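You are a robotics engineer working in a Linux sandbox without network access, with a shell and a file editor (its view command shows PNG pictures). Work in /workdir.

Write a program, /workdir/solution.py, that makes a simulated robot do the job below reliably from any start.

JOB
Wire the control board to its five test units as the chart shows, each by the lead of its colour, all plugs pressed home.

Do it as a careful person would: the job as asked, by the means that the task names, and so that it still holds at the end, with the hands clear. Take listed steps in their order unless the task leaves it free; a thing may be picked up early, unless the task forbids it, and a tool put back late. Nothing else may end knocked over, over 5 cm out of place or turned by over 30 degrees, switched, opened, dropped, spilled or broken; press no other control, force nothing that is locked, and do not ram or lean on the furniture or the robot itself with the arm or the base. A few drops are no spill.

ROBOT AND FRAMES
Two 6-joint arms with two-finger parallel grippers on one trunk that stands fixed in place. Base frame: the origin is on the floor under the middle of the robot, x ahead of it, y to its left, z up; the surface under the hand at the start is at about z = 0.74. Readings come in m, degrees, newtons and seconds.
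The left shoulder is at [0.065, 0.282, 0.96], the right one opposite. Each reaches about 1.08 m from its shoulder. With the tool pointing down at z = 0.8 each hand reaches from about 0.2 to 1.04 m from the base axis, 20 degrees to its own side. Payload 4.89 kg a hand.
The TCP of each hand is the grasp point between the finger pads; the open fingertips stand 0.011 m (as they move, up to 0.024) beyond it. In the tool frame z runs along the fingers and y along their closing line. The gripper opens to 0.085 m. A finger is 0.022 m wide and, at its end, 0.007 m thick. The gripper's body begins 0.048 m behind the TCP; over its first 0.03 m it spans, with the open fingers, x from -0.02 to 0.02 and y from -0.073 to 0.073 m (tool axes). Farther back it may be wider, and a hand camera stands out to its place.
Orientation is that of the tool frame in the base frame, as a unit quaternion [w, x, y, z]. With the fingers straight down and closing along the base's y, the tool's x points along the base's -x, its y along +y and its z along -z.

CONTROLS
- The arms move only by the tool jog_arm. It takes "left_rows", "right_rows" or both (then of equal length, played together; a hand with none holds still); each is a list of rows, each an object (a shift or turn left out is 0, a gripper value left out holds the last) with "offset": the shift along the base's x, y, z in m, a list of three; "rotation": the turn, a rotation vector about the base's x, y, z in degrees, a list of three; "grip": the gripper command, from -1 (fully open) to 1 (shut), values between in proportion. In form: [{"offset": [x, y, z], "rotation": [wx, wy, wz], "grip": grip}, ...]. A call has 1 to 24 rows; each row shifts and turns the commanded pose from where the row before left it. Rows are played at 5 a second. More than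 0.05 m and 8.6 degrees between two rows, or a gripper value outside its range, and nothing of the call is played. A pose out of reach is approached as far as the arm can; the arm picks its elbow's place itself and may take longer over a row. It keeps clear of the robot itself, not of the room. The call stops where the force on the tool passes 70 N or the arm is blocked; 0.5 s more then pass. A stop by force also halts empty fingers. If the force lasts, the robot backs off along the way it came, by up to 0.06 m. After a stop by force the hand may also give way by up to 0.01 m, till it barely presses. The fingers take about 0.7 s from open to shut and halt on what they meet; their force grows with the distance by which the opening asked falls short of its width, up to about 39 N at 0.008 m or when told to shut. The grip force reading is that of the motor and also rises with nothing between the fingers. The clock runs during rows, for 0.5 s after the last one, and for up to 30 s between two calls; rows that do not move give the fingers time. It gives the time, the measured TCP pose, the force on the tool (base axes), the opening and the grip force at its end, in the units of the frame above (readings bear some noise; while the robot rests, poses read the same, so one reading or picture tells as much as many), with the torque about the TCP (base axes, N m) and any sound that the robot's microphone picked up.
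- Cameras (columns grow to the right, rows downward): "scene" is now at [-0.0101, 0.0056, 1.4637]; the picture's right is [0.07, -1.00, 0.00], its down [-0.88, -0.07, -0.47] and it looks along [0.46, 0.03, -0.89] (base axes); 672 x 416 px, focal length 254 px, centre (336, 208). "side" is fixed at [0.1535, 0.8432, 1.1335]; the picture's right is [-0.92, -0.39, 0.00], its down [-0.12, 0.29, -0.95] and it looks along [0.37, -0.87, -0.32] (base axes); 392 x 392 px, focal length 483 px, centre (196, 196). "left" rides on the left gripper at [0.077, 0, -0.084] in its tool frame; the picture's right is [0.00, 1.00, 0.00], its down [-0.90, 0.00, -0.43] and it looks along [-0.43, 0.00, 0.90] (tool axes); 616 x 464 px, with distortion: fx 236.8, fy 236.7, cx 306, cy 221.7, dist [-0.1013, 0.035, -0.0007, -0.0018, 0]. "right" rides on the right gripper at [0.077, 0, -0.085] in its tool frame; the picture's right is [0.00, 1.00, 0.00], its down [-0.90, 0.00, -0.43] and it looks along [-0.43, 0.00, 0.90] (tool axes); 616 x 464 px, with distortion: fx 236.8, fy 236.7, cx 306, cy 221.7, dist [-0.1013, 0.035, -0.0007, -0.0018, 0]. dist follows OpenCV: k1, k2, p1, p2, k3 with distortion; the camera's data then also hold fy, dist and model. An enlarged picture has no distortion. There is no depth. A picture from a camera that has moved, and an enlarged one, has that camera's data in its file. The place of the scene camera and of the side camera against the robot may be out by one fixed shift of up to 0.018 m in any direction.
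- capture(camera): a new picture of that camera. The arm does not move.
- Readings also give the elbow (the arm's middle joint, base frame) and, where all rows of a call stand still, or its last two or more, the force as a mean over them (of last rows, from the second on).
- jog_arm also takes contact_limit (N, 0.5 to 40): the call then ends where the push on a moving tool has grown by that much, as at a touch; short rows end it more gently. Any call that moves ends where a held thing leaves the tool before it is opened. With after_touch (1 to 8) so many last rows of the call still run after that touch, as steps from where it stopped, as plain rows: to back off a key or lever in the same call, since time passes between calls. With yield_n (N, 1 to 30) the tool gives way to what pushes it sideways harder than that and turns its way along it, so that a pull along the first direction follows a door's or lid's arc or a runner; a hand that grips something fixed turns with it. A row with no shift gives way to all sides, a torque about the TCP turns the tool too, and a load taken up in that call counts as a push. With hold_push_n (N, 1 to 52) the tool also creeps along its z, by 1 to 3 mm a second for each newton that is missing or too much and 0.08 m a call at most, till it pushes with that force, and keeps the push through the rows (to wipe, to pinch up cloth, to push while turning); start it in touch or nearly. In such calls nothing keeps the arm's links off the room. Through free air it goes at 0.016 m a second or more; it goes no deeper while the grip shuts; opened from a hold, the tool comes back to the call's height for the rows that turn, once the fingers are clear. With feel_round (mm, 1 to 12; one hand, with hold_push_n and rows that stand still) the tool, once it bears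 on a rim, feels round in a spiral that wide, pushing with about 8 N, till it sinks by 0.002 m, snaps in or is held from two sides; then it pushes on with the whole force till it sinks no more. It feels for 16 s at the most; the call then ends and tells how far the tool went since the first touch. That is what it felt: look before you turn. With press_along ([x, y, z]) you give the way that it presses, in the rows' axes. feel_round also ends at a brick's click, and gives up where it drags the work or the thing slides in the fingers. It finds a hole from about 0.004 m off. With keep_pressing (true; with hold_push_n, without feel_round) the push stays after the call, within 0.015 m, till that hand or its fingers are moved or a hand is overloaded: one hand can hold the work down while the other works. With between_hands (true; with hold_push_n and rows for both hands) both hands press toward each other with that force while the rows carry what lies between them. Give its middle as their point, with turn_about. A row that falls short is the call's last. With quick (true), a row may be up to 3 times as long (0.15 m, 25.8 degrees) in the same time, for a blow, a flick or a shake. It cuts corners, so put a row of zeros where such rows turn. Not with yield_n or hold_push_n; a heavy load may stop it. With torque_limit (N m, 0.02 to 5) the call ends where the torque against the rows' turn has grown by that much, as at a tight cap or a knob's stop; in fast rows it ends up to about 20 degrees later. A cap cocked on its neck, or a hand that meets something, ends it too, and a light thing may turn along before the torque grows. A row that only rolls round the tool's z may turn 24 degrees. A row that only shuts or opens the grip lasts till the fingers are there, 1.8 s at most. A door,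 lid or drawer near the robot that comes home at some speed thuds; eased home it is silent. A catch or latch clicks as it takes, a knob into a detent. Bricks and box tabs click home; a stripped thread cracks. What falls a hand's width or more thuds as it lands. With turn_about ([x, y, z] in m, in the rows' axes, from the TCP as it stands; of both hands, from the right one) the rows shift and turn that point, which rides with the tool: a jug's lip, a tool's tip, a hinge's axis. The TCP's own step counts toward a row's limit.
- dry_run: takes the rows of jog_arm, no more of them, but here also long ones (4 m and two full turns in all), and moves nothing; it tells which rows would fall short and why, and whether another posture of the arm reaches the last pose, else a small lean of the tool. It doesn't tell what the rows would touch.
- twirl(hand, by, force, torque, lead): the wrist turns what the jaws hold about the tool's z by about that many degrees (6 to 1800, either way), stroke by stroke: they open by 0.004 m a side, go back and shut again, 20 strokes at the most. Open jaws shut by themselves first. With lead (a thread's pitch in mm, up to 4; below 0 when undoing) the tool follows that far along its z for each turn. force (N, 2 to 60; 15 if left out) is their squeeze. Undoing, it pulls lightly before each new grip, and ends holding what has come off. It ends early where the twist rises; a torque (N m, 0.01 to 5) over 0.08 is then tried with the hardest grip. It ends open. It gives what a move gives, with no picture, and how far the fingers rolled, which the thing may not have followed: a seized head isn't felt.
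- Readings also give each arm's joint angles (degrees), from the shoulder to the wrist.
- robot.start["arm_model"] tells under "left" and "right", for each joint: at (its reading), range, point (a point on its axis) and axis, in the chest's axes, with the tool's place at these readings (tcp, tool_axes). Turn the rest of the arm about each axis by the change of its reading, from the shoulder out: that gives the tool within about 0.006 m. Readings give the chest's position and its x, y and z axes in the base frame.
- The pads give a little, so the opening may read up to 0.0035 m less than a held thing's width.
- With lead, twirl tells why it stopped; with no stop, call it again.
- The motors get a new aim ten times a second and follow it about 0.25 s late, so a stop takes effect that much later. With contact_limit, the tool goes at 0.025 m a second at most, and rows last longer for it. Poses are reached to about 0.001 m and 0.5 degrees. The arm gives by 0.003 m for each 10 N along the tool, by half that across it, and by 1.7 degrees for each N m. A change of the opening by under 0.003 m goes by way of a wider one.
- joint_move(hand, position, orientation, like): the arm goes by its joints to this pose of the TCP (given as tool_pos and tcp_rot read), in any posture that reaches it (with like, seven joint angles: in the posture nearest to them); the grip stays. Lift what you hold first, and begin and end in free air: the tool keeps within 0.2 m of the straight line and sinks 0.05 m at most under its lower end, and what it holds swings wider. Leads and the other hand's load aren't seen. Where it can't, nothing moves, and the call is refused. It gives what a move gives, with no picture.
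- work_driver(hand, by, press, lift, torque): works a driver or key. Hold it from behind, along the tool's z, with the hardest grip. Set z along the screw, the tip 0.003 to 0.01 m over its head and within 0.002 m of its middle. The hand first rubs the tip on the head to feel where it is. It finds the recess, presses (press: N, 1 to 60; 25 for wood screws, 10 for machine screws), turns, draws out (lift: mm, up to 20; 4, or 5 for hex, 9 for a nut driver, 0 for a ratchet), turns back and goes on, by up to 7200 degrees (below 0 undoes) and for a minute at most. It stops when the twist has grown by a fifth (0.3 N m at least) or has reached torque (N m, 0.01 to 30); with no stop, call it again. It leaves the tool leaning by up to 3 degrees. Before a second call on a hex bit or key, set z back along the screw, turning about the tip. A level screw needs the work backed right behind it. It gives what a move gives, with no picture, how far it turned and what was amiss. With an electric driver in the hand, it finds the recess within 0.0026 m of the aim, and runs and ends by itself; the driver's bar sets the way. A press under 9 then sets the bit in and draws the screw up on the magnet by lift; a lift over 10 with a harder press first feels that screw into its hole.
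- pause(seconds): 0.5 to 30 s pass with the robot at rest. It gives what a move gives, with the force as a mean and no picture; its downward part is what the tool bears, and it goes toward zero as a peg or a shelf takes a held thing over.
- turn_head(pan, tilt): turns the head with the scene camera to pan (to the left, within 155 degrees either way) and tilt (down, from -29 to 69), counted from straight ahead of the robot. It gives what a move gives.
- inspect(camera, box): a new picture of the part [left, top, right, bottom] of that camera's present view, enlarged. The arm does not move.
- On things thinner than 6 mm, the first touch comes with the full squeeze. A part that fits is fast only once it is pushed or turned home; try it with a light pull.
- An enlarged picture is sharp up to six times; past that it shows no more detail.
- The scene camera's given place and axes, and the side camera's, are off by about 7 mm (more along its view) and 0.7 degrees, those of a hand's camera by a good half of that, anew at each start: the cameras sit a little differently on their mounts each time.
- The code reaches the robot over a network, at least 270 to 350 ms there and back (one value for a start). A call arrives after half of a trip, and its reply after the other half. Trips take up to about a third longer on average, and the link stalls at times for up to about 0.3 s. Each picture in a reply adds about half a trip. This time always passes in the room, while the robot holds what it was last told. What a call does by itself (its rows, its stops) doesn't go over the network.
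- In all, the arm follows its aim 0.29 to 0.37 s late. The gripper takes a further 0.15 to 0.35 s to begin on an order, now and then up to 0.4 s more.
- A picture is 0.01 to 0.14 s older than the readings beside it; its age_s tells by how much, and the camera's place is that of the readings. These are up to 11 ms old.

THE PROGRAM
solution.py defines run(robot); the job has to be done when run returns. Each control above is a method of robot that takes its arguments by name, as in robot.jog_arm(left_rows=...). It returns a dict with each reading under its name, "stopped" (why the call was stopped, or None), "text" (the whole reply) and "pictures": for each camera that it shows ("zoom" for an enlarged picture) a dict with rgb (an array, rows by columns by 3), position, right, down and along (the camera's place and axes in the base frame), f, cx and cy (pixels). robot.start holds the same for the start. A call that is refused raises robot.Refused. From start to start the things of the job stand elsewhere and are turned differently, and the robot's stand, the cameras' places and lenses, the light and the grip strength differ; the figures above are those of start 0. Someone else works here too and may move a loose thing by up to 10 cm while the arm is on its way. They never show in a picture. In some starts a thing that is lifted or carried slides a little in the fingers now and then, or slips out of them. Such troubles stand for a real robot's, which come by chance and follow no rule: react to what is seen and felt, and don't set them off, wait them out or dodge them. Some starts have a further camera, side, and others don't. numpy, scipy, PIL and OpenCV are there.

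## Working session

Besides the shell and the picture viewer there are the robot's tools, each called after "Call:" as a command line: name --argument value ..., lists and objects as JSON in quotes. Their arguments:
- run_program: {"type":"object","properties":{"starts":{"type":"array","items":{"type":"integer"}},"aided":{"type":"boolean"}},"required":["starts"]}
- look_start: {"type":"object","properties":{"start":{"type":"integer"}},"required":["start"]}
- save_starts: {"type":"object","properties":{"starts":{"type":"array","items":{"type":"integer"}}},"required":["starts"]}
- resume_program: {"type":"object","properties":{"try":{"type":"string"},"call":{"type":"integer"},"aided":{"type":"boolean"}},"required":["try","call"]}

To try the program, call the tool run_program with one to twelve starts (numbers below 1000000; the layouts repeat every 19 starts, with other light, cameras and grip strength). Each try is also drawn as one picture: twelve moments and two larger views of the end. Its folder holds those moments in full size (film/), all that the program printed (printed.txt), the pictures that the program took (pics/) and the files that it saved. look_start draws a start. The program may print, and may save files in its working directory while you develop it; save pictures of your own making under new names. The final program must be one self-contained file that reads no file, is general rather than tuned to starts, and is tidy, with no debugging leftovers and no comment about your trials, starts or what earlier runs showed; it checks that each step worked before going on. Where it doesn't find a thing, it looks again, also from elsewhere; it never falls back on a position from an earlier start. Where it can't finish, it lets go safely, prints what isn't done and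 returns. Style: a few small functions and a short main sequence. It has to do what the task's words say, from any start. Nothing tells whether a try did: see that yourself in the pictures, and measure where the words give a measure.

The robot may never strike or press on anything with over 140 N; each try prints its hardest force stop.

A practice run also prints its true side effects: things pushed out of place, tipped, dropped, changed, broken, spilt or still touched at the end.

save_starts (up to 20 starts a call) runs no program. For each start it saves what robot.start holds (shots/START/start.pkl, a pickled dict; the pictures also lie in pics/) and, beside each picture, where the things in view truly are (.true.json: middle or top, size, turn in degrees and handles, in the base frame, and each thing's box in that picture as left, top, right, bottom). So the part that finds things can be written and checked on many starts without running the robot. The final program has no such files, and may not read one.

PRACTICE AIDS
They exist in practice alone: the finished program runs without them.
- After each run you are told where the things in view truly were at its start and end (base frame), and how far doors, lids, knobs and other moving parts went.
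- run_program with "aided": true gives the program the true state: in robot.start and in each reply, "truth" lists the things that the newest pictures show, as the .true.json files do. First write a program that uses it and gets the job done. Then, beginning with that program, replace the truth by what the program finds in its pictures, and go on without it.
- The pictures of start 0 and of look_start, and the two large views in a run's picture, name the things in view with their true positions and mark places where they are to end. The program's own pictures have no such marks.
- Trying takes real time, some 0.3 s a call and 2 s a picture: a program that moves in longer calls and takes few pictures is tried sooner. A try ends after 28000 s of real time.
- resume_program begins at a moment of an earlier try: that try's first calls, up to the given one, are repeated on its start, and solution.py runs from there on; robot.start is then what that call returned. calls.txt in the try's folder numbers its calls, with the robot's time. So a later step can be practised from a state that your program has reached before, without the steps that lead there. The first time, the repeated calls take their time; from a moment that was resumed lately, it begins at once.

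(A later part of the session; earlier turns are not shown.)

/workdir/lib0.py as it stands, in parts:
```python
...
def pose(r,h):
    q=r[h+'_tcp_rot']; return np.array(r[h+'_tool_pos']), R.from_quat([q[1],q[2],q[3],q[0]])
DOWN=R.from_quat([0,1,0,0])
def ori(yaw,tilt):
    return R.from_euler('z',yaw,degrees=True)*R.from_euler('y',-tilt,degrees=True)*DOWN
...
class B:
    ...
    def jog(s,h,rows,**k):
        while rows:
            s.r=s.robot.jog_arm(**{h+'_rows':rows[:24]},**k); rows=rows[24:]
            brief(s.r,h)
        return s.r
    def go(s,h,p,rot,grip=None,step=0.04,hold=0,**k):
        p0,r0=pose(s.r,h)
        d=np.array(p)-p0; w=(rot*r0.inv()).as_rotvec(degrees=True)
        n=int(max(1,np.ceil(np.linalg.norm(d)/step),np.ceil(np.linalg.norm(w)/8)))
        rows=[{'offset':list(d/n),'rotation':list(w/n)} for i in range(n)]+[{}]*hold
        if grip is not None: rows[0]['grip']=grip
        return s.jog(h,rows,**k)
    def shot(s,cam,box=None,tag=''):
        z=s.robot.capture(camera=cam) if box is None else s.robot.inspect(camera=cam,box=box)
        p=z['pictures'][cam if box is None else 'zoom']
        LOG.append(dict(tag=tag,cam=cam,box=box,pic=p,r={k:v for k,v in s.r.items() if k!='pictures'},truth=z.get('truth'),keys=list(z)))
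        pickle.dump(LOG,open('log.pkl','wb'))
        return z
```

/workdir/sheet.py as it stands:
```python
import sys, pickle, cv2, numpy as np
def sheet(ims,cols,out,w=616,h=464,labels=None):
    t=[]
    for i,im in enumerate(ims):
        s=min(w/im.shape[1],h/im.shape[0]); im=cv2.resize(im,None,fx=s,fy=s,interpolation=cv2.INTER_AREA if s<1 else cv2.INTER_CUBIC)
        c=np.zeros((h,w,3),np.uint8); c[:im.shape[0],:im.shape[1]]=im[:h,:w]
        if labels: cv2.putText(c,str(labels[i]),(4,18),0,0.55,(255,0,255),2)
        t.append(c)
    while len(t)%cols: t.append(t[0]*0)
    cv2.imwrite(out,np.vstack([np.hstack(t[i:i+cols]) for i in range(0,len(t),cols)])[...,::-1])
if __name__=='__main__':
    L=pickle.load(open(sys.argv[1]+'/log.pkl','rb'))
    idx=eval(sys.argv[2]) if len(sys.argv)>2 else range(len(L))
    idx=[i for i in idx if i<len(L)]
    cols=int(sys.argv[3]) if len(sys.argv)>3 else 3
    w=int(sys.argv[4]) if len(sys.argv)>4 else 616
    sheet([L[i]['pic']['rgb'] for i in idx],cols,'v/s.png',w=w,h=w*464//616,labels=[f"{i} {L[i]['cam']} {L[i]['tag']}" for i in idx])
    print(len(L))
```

```bash
cd /workdir; cat > meas.py <<'E'
import pickle, numpy as np, cv2
from scipy.spatial.transform import Rotation as R
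from sheet import sheet
L=pickle.load(open('runs/003_start0/log.pkl','rb'))
x=pickle.load(open('cal0.pkl','rb'))
def proj(p,X):
    M=np.stack([p['right'],p['down'],p['along']],1)
    M2=M@R.from_rotvec(x[3:6]).as_matrix(); c=p['position']+M@x[:3]
    d=(X-c)@M2
    return np.stack([p['cx']+p['f']*d[...,0]/d[...,2]-.5,p['cy']+p['f']*d[...,1]/d[...,2]-.5],-1)
def rect(p,c,yaw,w,h,s=0.0001):
    a=np.radians(yaw); u=np.array([np.cos(a),np.sin(a),0]); v=np.array([np.sin(a),-np.cos(a),0])
    jj,ii=np.meshgrid(np.arange(w)-w/2,np.arange(h)-h/2)
    uv=proj(p,np.array(c)+jj[...,None]*s*u+ii[...,None]*s*v).astype(np.float32)
    im=cv2.remap(p['rgb'],uv[...,0],uv[...,1],cv2.INTER_CUBIC)
    for k in range(-30,31):
        X=int(w/2+k*10); cv2.line(im,(X,0),(X,14 if k%5 else 30),(255,0,255),1)
        Y=int(h/2+k*10); cv2.line(im,(0,Y),(14 if k%5 else 30,Y),(255,0,255),1)
    cv2.drawMarker(im,(w//2,h//2),(255,0,255))
    return im
ims=[rect(L[1]['pic'],[0.372,-0.039,0.753],67,600,400),rect(L[1]['pic'],[0.372,-0.039,0.750],67,600,400),rect(L[3]['pic'],[0.372,-0.039,0.750],67,600,400),
rect(L[8]['pic'],[0.364,0.231,0.753],74,600,400),rect(L[8]['pic'],[0.364,0.231,0.749],74,600,400),rect(L[1]['pic'],[0.4499,0.0378,0.777],90,600,400)]
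sheet(ims,3,'v/s.png',600,400)
E
python3 meas.py
```

```text
(no output)
```

View /workdir/v/s.png

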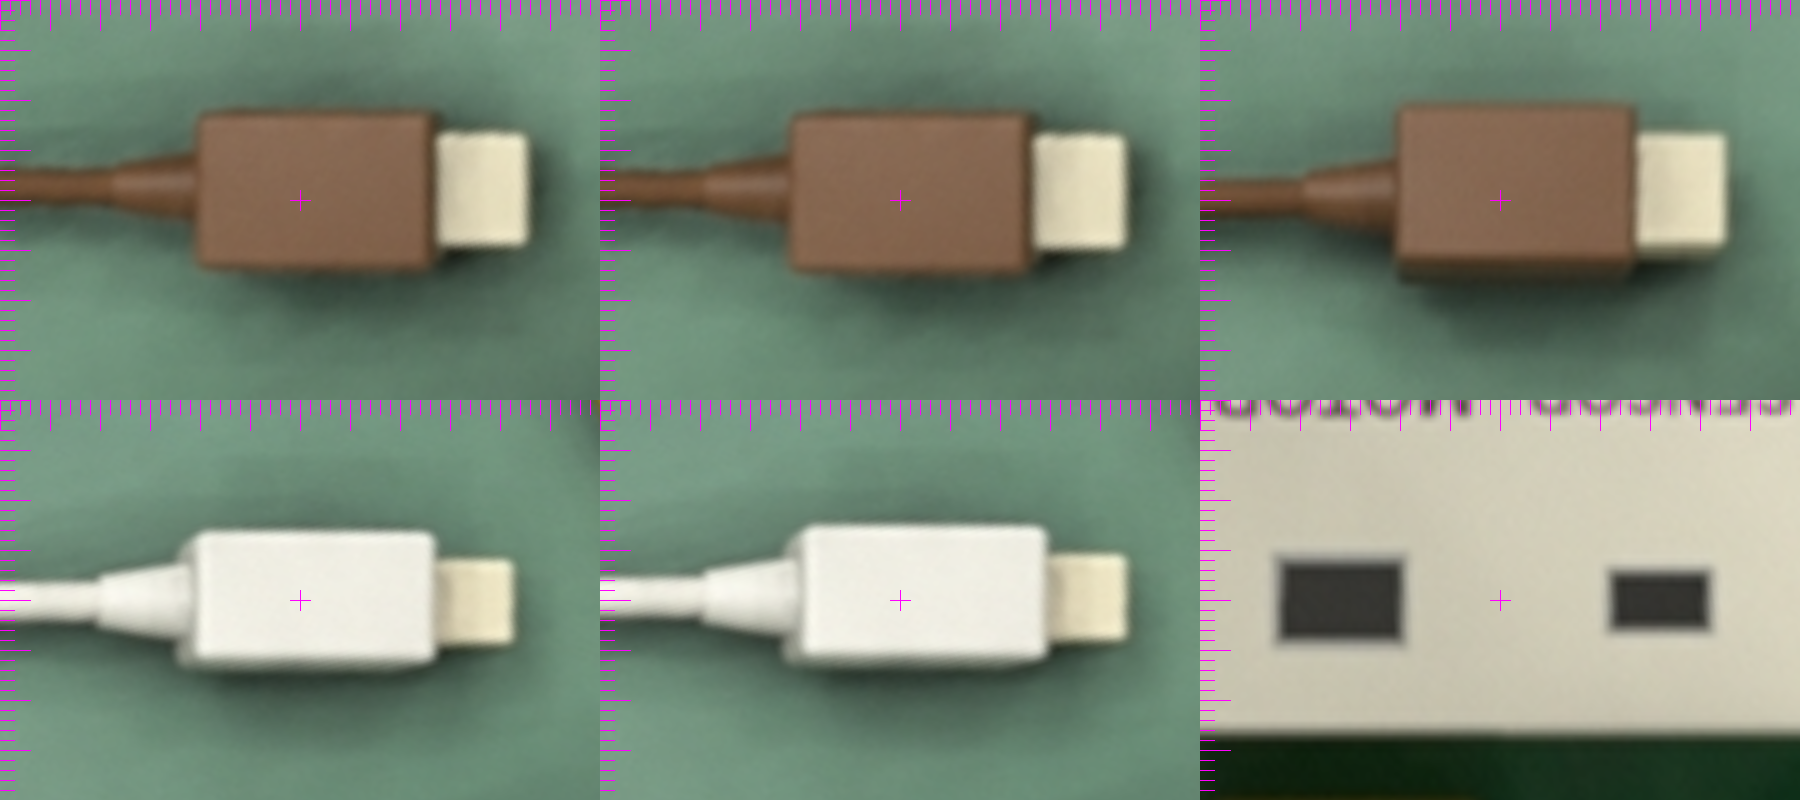

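```bash
cd /workdir; cat > exp.py <<'E'
def fine(b,h,p,rot,n=3,**k):
    for i in range(n):
        b.go(h,p,rot,hold=2,**k)
        p0,r0=pose(b.r,h)
        e=np.linalg.norm(p0-p); a=np.degrees((rot*r0.inv()).magnitude())
        print('      err',((p0-p)*1e3).round(1),round(a,2))
        if e<0.0003 and a<0.3: break
def pick(b,h,c,yaw):
    a=np.radians(yaw+90); u=np.array([np.cos(a),np.sin(a),0])
    rot=ori(yaw-90,-45)
    p=np.array([c[0],c[1],0.7655])+u*(0.0015-0.0144)
    b.go(h,p+[0,0,0.05],rot,grip=0.25)
    fine(b,h,p+[0,0,0.015],rot)
    b.shot(h,[206,130,406,280],'pre')
    fine(b,h,p,rot)
    b.jog(h,[{'grip':1},{},{}])
    b.shot(h,[236,170,376,275],'held')
    return p,rot
def run(robot):
    b=B(robot); h='right'
    b.go('left',[0.45,0.45,1.05],DOWN)
    b.go('right',[0.40,-0.1,0.95],DOWN)
    b.go(h,[0.36,0.2,0.9],ori(-106,-45))
    p,rot=pick(b,h,[0.3645,0.2312],-16)
    b.go(h,p+[0,0,0.06],rot)
    b.shot(h,[236,170,376,275],'lift')
    b.go(h,[0.36,0.13,0.87],ori(-90,0))
    b.shot('side',None,'mid')
    b.go(h,[0.38,0.05,0.87],ori(0,30))
    b.shot('side',None,'mid')
    S=np.array([0.4499,-0.0422,0.777])
    off=np.array([-0.019,0,0.0144+0.012+0.008])  # tip->TCP
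    b.go(h,S+off+[0,0,0.03],ori(0,45))
    fine(b,h,S+off+[0,0,0.004],ori(0,45))
    b.shot(h,[236,170,376,275],'above')
    b.shot('side',None,'')
    b.shot('scene',[230,130,450,270],'')
    for i in range(16):
        r=b.jog(h,[{'offset':[0,0,-0.001]},{},{},{}])
        if r[h+'_force'][2]>25: break
    b.shot(h,[236,170,376,275],'in')
E
cat lib0.py exp.py > solution.py
```

```text
(no output)
```

Call:
run_program --starts '[0]' --aided true

```text
start 0: the program ran to its end; ended at 72 s after 43 calls; force stops 0; side effects: wr white lead b is still touched; picture: runs/004_start0/film.png
truly, at the start (base frame, m): brown lead middle [0.309, -0.127, 0.743]; brown plug middle [0.328, -0.02, 0.746], turned -23.0 degrees; brown plug middle [0.372, -0.039, 0.746], turned -23.0 degrees; red lead middle [0.236, -0.12, 0.744]; red plug middle [0.211, -0.014, 0.746], turned 1.0 degrees; red plug middle [0.259, -0.013, 0.747], turned 0.0 degrees; yellow lead middle [0.297, 0.247, 0.743]; yellow plug middle [0.335, 0.322, 0.746], turned -7.0 degrees; yellow plug middle [0.383, 0.316, 0.746], turned -8.0 degrees; white lead middle [0.317, 0.134, 0.743]; white plug middle [0.318, 0.244, 0.746], turned -16.0 degrees; white plug middle [0.364, 0.231, 0.746], turned -16.0 degrees; blue lead middle [0.254, -0.037, 0.743]; blue plug middle [0.229, 0.069, 0.746], turned 0.0 degrees; blue plug middle [0.277, 0.069, 0.746], turned 0.0 degrees; wiring chart middle [0.68, -0.045, 0.873], turned -95.0 degrees
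truly, at the end (base frame, m): brown lead middle [0.309, -0.127, 0.743]; brown plug middle [0.328, -0.02, 0.746], turned -23.0 degrees; brown plug middle [0.372, -0.039, 0.746], turned -23.0 degrees; red lead middle [0.236, -0.12, 0.744]; red plug middle [0.211, -0.014, 0.746], turned 1.0 degrees; red plug middle [0.259, -0.013, 0.747], turned 0.0 degrees; yellow lead middle [0.297, 0.247, 0.743]; yellow plug middle [0.335, 0.322, 0.746], turned -7.0 degrees; yellow plug middle [0.383, 0.316, 0.746], turned -8.0 degrees; white lead middle [0.411, 0.024, 0.786]; white plug middle [0.355, 0.183, 0.748], turned 19.0 degrees; white plug middle [0.45, -0.042, 0.797], turned 90.0 degrees; blue lead middle [0.254, -0.037, 0.743]; blue plug middle [0.229, 0.069, 0.746], turned 0.0 degrees; blue plug middle [0.277, 0.069, 0.746], turned 0.0 degrees; wiring chart middle [0.68, -0.045, 0.873], turned -95.0 degrees
 0.002, 0.924, -0.001] F [0.3, -0.4, -0.3] T [0.0, 0.02, 0.01] gap 0.0131 38.9 q [44.0, 34.8, 0.0, 132.8, 203.2, 119.6, 34.7] stop None
t 49.0 right [0.4313, -0.0409, 0.8117] [0.383, 0.002, 0.924, -0.001] F [0.1, 0.6, -0.5] T [0.01, 0.0, 0.02] gap 0.0131 38.8 q [44.0, 35.0, 0.0, 132.8, 203.3, 119.6, 34.7] stop None
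t 50.8 right [0.4304, -0.0422, 0.8108] [0.383, 0.002, 0.924, -0.001] F [0.6, 0.9, 0.0] T [-0.01, 0.04, -0.02] gap 0.0131 39.0 q [44.0, 35.1, 0.0, 133.0, 203.7, 119.6, 34.7] stop None
t 52.6 right [0.4303, -0.0421, 0.8097] [0.383, 0.002, 0.924, -0.001] F [-0.1, 0.2, -0.5] T [0.02, 0.0, 0.01] gap 0.0131 38.8 q [44.0, 35.3, 0.0, 133.0, 203.8, 119.6, 34.7] stop None
t 54.4 right [0.4301, -0.0411, 0.8088] [0.383, 0.002, 0.924, -0.001] F [0.4, 1.3, 0.1] T [0.01, -0.02, -0.05] gap 0.0131 38.5 q [44.1, 35.5, 0.0, 132.8, 203.8, 119.7, 34.8] stop None
t 56.3 right [0.43, -0.0411, 0.8087] [0.383, 0.002, 0.924, -0.001] F [-0.6, -0.3, 3.4] T [-0.01, -0.03, 0.02] gap 0.0131 38.9 q [44.2, 35.6, 0.0, 132.8, 204.1, 119.8, 34.8] stop None
t 58.1 right [0.4299, -0.041, 0.8086] [0.385, 0.003, 0.923, 0.0] F [0.5, -0.5, 5.1] T [0.0, -0.1, 0.04] gap 0.0131 39.0 q [44.2, 35.8, 0.0, 132.8, 204.3, 119.9, 34.8] stop None
t 59.9 right [0.4298, -0.0408, 0.8085] [0.386, 0.004, 0.923, -0.001] F [0.2, -1.1, 7.5] T [0.0, -0.13, 0.0] gap 0.0131 38.4 q [44.3, 35.9, 0.0, 132.8, 204.5, 120.0, 34.8] stop None
t 61.7 right [0.4303, -0.0412, 0.8084] [0.386, 0.003, 0.923, 0.001] F [-1.2, 1.0, 9.6] T [0.04, -0.16, -0.01] gap 0.0131 39.1 q [44.2, 36.0, 0.0, 132.9, 204.9, 119.8, 34.7] stop None
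t 63.5 right [0.4304, -0.0415, 0.8083] [0.388, 0.003, 0.921, 0.001] F [-0.3, 0.2, 13.1] T [0.06, -0.25, -0.01] gap 0.0131 38.2 q [44.2, 36.2, 0.0, 132.9, 205.3, 119.9, 34.6] stop None
t 65.3 right [0.4304, -0.0416, 0.8083] [0.388, 0.004, 0.922, 0.0] F [-0.3, -0.2, 12.2] T [0.0, -0.23, 0.0] gap 0.0131 38.9 q [44.2, 36.1, 0.0, 132.9, 205.3, 120.0, 34.6] stop None
t 67.1 right [0.4304, -0.0419, 0.8083] [0.39, 0.005, 0.921, 0.001] F [-1.4, -0.2, 16.1] T [0.03, -0.31, 0.03] gap 0.0131 39.0 q [44.2, 36.4, 0.0, 133.0, 205.9, 120.1, 34.6] stop None
t 69.0 right [0.4304, -0.042, 0.8082] [0.392, 0.004, 0.92, 0.002] F [-0.5, -0.9, 19.2] T [0.06, -0.35, -0.03] gap 0.0131 38.7 q [44.2, 36.5, 0.0, 133.0, 206.2, 120.1, 34.6] stop None
t 70.9 right [0.4304, -0.042, 0.8081] [0.392, 0.005, 0.92, 0.002] F [-1.0, 0.4, 20.9] T [0.1, -0.43, -0.03] gap 0.0131 38.5 q [44.3, 36.6, 0.0, 133.0, 206.4, 120.2, 34.6] stop None
```

```bash
cd /workdir; d=$(ls -d runs/* | tail -1); echo $d;  cat $d/printed.txt | cut -c1-220; python3 sheet.py $d
```

```text
runs/004_start0
t 2.1 left [0.4506, 0.4504, 1.0498] [0.002, 0.0, 1.0, -0.002] F [0.3, -0.4, 0.1] T [-0.04, 0.01, -0.02] gap 0.0851 0.0 q [-24.6, -16.0, 0.0, 117.3, 101.5, 89.8, -24.6] stop None
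t 4.9 right [0.4022, -0.0969, 0.949] [0.001, 0.0, 1.0, 0.0] F [0.3, 0.7, -0.2] T [-0.03, -0.04, 0.0] gap 0.0851 0.0 q [26.8, 1.4, 0.0, 118.3, 119.7, 90.1, 26.8] stop None
t 8.9 right [0.3584, 0.196, 0.9012] [-0.232, 0.739, 0.555, 0.306] F [0.4, 0.3, -0.1] T [0.01, 0.0, 0.0] gap 0.0851 0.1 q [45.8, 29.0, 0.0, 117.3, 187.7, 70.4, 159.5] stop None
t 11.2 right [0.3598, 0.2199, 0.8149] [-0.228, 0.739, 0.557, 0.303] F [-0.4, -0.5, -0.1] T [-0.02, 0.0, -0.01] gap 0.0321 0.1 q [47.7, 41.8, 0.0, 113.4, 196.8, 71.9, 160.5] stop None
t 12.8 right [0.3612, 0.2189, 0.7795] [-0.231, 0.736, 0.556, 0.31] F [0.3, 0.9, 0.9] T [-0.06, -0.02, -0.01] gap 0.0321 0.1 q [47.4, 47.0, 0.0, 112.9, 202.2, 71.6, 160.5] stop None
      err [ 0.3  0.1 -1. ] 0.55
t 14.6 right [0.3613, 0.2191, 0.7805] [-0.23, 0.738, 0.557, 0.304] F [0.1, -0.8, 0.0] T [-0.02, 0.03, 0.0] gap 0.0321 0.1 q [47.4, 46.5, 0.0, 112.7, 200.9, 71.6, 160.5] stop None
      err [0.4 0.3 0. ] 0.22
t 16.3 right [0.3602, 0.2189, 0.7814] [-0.23, 0.738, 0.557, 0.304] F [0.8, 0.0, 0.6] T [0.01, 0.01, 0.01] gap 0.0321 0.2 q [47.5, 46.4, 0.0, 112.9, 200.8, 71.6, 160.5] stop None
      err [-0.7  0.1  0.9] 0.22
t 18.5 right [0.3603, 0.218, 0.7657] [-0.233, 0.737, 0.555, 0.307] F [0.3, -0.2, -0.8] T [-0.01, -0.03, 0.0] gap 0.0321 0.2 q [47.3, 48.7, 0.0, 112.6, 203.3, 71.2, 160.6] stop None
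      err [-0.6 -0.8  0.2] 0.38
t 20.1 right [0.3614, 0.2192, 0.7649] [-0.229, 0.738, 0.556, 0.304] F [-0.6, -1.2, -0.1] T [0.04, 0.03, 0.01] gap 0.0321 0.2 q [47.4, 48.7, 0.0, 112.3, 202.5, 71.6, 160.4] stop None
      err [ 0.5  0.4 -0.6] 0.23
t 21.8 right [0.3613, 0.2191, 0.766] [-0.23, 0.738, 0.557, 0.304] F [-0.1, 1.1, -0.4] T [0.01, 0.02, 0.0] gap 0.0321 0.1 q [47.4, 48.5, 0.0, 112.3, 202.4, 71.6, 160.5] stop None
      err [0.4 0.3 0.5] 0.22
t 23.8 right [0.3611, 0.2189, 0.766] [-0.231, 0.736, 0.556, 0.308] F [0.8, 0.8, 0.8] T [0.02, 0.03, -0.05] gap 0.0134 39.0 q [47.4, 48.8, 0.0, 112.4, 203.3, 71.5, 160.5] stop None
t 25.8 right [0.3612, 0.2171, 0.8262] [-0.23, 0.739, 0.556, 0.303] F [0.1, 0.3, 0.0] T [-0.02, -0.03, -0.01] gap 0.0134 38.5 q [47.3, 40.2, 0.0, 113.9, 195.6, 71.5, 160.4] stop None
t 28.8 right [0.3597, 0.1309, 0.8692] [-0.001, 0.707, 0.708, 0.001] F [0.4, -0.5, -0.5] T [0.04, 0.02, 0.01] gap 0.0129 39.1 q [49.1, 27.0, 0.0, 98.5, 125.6, 89.9, 139.0] stop None
t 32.9 right [0.3806, 0.0498, 0.8715] [0.259, 0.0, 0.966, 0.004] F [-0.1, -0.9, 0.3] T [0.0, 0.01, 0.03] gap 0.013 38.7 q [51.6, 21.4, 0.0, 120.6, 162.1, 112.8, 47.5] stop None
t 35.1 right [0.4312, -0.0404, 0.8399] [0.383, 0.002, 0.924, -0.001] F [-0.5, 0.4, -0.1] T [0.02, 0.01, 0.0] gap 0.013 38.6 q [44.1, 30.0, 0.0, 133.0, 198.5, 119.6, 34.7] stop None
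t 36.7 right [0.4303, -0.0431, 0.8154] [0.383, -0.002, 0.924, 0.001] F [-0.1, 0.1, -0.3] T [0.02, -0.01, -0.02] gap 0.013 38.6 q [43.8, 34.3, 0.0, 133.4, 203.5, 119.2, 33.9] stop None
      err [-0.6 -0.9  0. ] 0.26
t 38.3 right [0.4312, -0.0422, 0.8155] [0.383, -0.002, 0.924, 0.001] F [-0.2, -0.3, 0.4] T [0.0, 0.02, 0.01] gap 0.013 38.9 q [43.8, 34.3, 0.0, 133.1, 203.3, 119.2, 34.0] stop None
      err [0.3 0.  0.1] 0.26
t 40.0 right [0.4312, -0.0411, 0.8158] [0.383, 0.002, 0.924, -0.001] F [0.0, 0.1, 0.0] T [0.03, -0.01, 0.01] gap 0.013 38.8 q [44.0, 34.3, 0.0, 132.9, 202.7, 119.6, 34.7] stop None
      err [0.3 1.1 0.4] 0.26
t 43.4 right [0.4312, -0.0409, 0.8149] [0.383, 0.002, 0.924, -0.001] F [0.3, -0.7, -0.6] T [-0.01, 0.0, -0.03] gap 0.013 38.9 q [44.0, 34.5, 0.0, 132.8, 202.8, 119.6, 34.7] stop None
t 45.3 right [0.4311, -0.041, 0.8136] [0.383, 0.002, 0.924, -0.001] F [-0.4, -1.1, 0.4] T [0.0, 0.01, -0.01] gap 0.0131 39.0 q [44.0, 34.7, 0.0, 132.8, 203.0, 119.6, 34.7] stop None
t 47.1 right [0.4312, -0.041, 0.8126] [0.383, 0.002, 0.924, -0.001] F [0.3, -0.4, -0.3] T [0.0, 0.02, 0.01] gap 0.0131 38.9 q [44.0, 34.8, 0.0, 132.8, 203.2, 119.6, 34.7] stop None
t 49.0 right [0.4313, -0.0409, 0.8117] [0.383, 0.002, 0.924, -0.001] F [0.1, 0.6, -0.5] T [0.01, 0.0, 0.02] gap 0.0131 38.8 q [44.0, 35.0, 0.0, 132.8, 203.3, 119.6, 34.7] stop None
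t 50.8 right [0.4304, -0.0422, 0.8108] [0.383, 0.002, 0.924, -0.001] F [0.6, 0.9, 0.0] T [-0.01, 0.04, -0.02] gap 0.0131 39.0 q [44.0, 35.1, 0.0, 133.0, 203.7, 119.6, 34.7] stop None
t 52.6 right [0.4303, -0.0421, 0.8097] [0.383, 0.002, 0.924, -0.001] F [-0.1, 0.2, -0.5] T [0.02, 0.0, 0.01] gap 0.0131 38.8 q [44.0, 35.3, 0.0, 133.0, 203.8, 119.6, 34.7] stop None
t 54.4 right [0.4301, -0.0411, 0.8088] [0.383, 0.002, 0.924, -0.001] F [0.4, 1.3, 0.1] T [0.01, -0.02, -0.05] gap 0.0131 38.5 q [44.1, 35.5, 0.0, 132.8, 203.8, 119.7, 34.8] stop None
t 56.3 right [0.43, -0.0411, 0.8087] [0.383, 0.002, 0.924, -0.001] F [-0.6, -0.3, 3.4] T [-0.01, -0.03, 0.02] gap 0.0131 38.9 q [44.2, 35.6, 0.0, 132.8, 204.1, 119.8, 34.8] stop None
t 58.1 right [0.4299, -0.041, 0.8086] [0.385, 0.003, 0.923, 0.0] F [0.5, -0.5, 5.1] T [0.0, -0.1, 0.04] gap 0.0131 39.0 q [44.2, 35.8, 0.0, 132.8, 204.3, 119.9, 34.8] stop None
t 59.9 right [0.4298, -0.0408, 0.8085] [0.386, 0.004, 0.923, -0.001] F [0.2, -1.1, 7.5] T [0.0, -0.13, 0.0] gap 0.0131 38.4 q [44.3, 35.9, 0.0, 132.8, 204.5, 120.0, 34.8] stop None
t 61.7 right [0.4303, -0.0412, 0.8084] [0.386, 0.003, 0.923, 0.001] F [-1.2, 1.0, 9.6] T [0.04, -0.16, -0.01] gap 0.0131 39.1 q [44.2, 36.0, 0.0, 132.9, 204.9, 119.8, 34.7] stop None
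t 63.5 right [0.4304, -0.0415, 0.8083] [0.388, 0.003, 0.921, 0.001] F [-0.3, 0.2, 13.1] T [0.06, -0.25, -0.01] gap 0.0131 38.2 q [44.2, 36.2, 0.0, 132.9, 205.3, 119.9, 34.6] stop None
t 65.3 right [0.4304, -0.0416, 0.8083] [0.388, 0.004, 0.922, 0.0] F [-0.3, -0.2, 12.2] T [0.0, -0.23, 0.0] gap 0.0131 38.9 q [44.2, 36.1, 0.0, 132.9, 205.3, 120.0, 34.6] stop None
t 67.1 right [0.4304, -0.0419, 0.8083] [0.39, 0.005, 0.921, 0.001] F [-1.4, -0.2, 16.1] T [0.03, -0.31, 0.03] gap 0.0131 39.0 q [44.2, 36.4, 0.0, 133.0, 205.9, 120.1, 34.6] stop None
t 69.0 right [0.4304, -0.042, 0.8082] [0.392, 0.004, 0.92, 0.002] F [-0.5, -0.9, 19.2] T [0.06, -0.35, -0.03] gap 0.0131 38.7 q [44.2, 36.5, 0.0, 133.0, 206.2, 120.1, 34.6] stop None
t 70.9 right [0.4304, -0.042, 0.8081] [0.392, 0.005, 0.92, 0.002] F [-1.0, 0.4, 20.9] T [0.1, -0.43, -0.03] gap 0.0131 38.5 q [44.3, 36.6, 0.0, 133.0, 206.4, 120.2, 34.6] stop None
9
```

View /workdir/v/s.png

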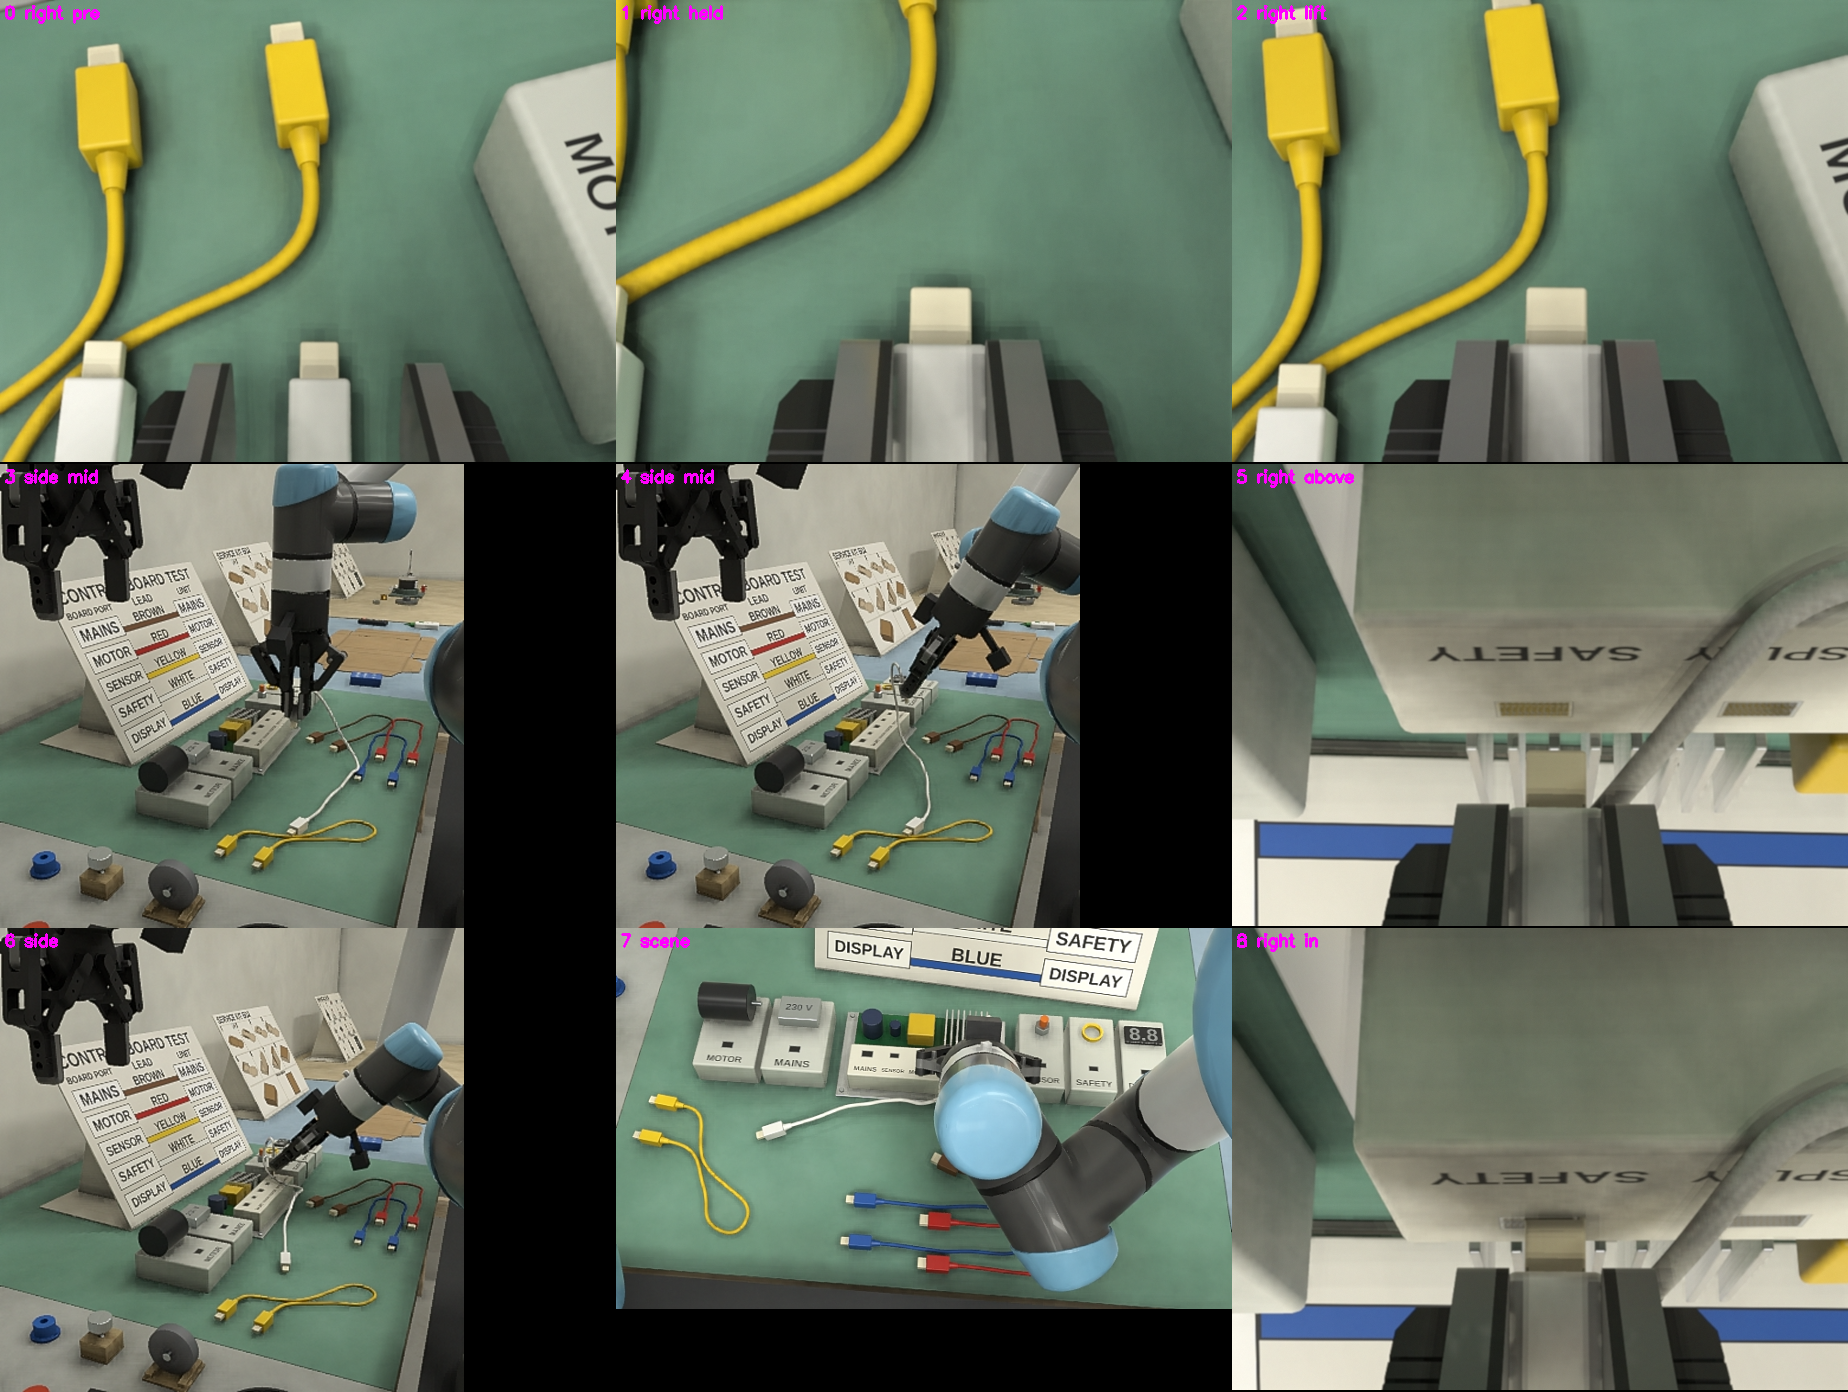

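```bash
cd /workdir; cat > chk.py <<'E'
import pickle, numpy as np, cv2
from scipy.spatial.transform import Rotation as R
L=pickle.load(open('runs/004_start0/log.pkl','rb'))
x=pickle.load(open('cal0.pkl','rb'))
def proj(p,X):
    M=np.stack([p['right'],p['down'],p['along']],1)
    M2=M@R.from_rotvec(x[3:6]).as_matrix(); c=p['position']+M@x[:3]
    d=(X-c)@M2
    return np.stack([p['cx']+p['f']*d[...,0]/d[...,2]-.5,p['cy']+p['f']*d[...,1]/d[...,2]-.5],-1)
for i in (0,1,2,5,8):
    l=L[i];p=l['pic']; q=l['r']['right_tcp_rot']; Rt=R.from_quat([q[1],q[2],q[3],q[0]]).as_matrix(); t=np.array(l['r']['right_tool_pos'])
    print(i,p['f'],p['cx'],p['cy'],'fingertip',proj(p,t+Rt@[0.011,0,0.0235]),'sock',proj(p,np.array([0.4499,-0.0422,0.777])),'plug tip',proj(p,np.array([0.364+0.021*np.sin(np.radians(16)),0.231+0.021*np.cos(np.radians(16)),0.7487])),Rt.T@(p['position']-t))
    print([ (t['name'],t['centre'],t.get('yaw'),t.get('tilt'),t['box']) for t in l['truth'] if 'white plug' in t['name']] if isinstance(l['truth'],list) else l['truth'])
E
python3 chk.py
```

```text
0 706.9 306.9 282.9 fingertip [319.01136811 362.86929771] sock [2981.01213326 4462.62413526] plug tip [319.36745872 346.37450451] [ 0.07862292 -0.00078463 -0.083994  ]Traceback (most recent call last):
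  File "/workdir/chk.py", line 13, in <module>
    print([ (t['name'],t['centre'],t.get('yaw'),t.get('tilt'),t['box']) for t in l['truth'] if 'white plug' in t['name']] if isinstance(l['truth'],list) else l['truth'])
                                                              ~^^^^^^^
KeyError: 'box'
```

```bash
cd /workdir; sed -i "s/,t\['box'\]//" chk.py; python3 chk.py; cat runs/004_start0/pics/000_right.json; cat runs/003_start0/pics/000_right.json
```

```text
0 706.9 306.9 282.9 fingertip [319.01136811 362.86929771] sock [2981.01213326 4462.62413526] plug tip [319.36745872 346.37450451] [ 0.07862292 -0.00078463 -0.083994  ]
[('white plug', [0.318, 0.244, 0.746], -16.0, 90), ('white plug', [0.364, 0.231, 0.746], -16.0, 90)]
1 1026.3 307.3 227.4 fingertip [325.32119213 341.11422845] sock [6530.44926259 9781.9447228 ] plug tip [320.39390777 292.8131327 ] [ 0.07826004 -0.00077672 -0.0839868 ]
[('white plug', [0.318, 0.244, 0.746], -16.0, 90), ('white plug', [0.364, 0.23, 0.747], -17.0, 90)]
2 1026.3 307.3 227.4 fingertip [324.26889126 342.82803911] sock [2221.61776429 3405.61342538] plug tip [315.23946882 369.20828916] [ 0.07847484 -0.00071212 -0.08413158]
[('white plug', [0.318, 0.244, 0.746], -16.0, 90), ('white plug', [0.364, 0.228, 0.807], -17.0, 89)]
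5 1026.3 307.3 227.4 fingertip [307.61179198 327.65293783] sock [301.40837809 246.25512908] plug tip [4208.91442979 -456.86269675] [ 0.07682687  0.00188749 -0.08511004]
[('white plug', [0.354, 0.183, 0.749], 19.0, 80), ('white plug', [0.45, -0.041, 0.804], 90.0, 1)]
8 1026.3 307.3 227.4 fingertip [307.09684038 325.20703882] sock [305.62165638 293.73875825] plug tip [4366.10562267 -406.20157628] [ 0.07694799  0.00175113 -0.08529186]
[('white plug', [0.355, 0.183, 0.748], 19.0, 81), ('white plug', [0.45, -0.042, 0.797], 90.0, 2)]
{"position": [0.53, -0.2847, 1.0848], "right": [0.0014, 1.0, 0.0007], "down": [0.9026, -0.0016, 0.4305], "along": [0.4305, 0.0, -0.9026], "f": 236.8, "cx": 306.0, "cy": 221.7, "fy": 236.7, "dist": [-0.1013, 0.035, -0.0007, -0.0018, 0], "model": "radial", "age_s": 0.027}{"position": [0.53, -0.2847, 1.0848], "right": [0.0014, 1.0, 0.0007], "down": [0.9026, -0.0016, 0.4305], "along": [0.4305, 0.0, -0.9026], "f": 236.8, "cx": 306.0, "cy": 221.7, "fy": 236.7, "dist": [-0.1013, 0.035, -0.0007, -0.0018, 0], "model": "radial", "age_s": 0.027}
```

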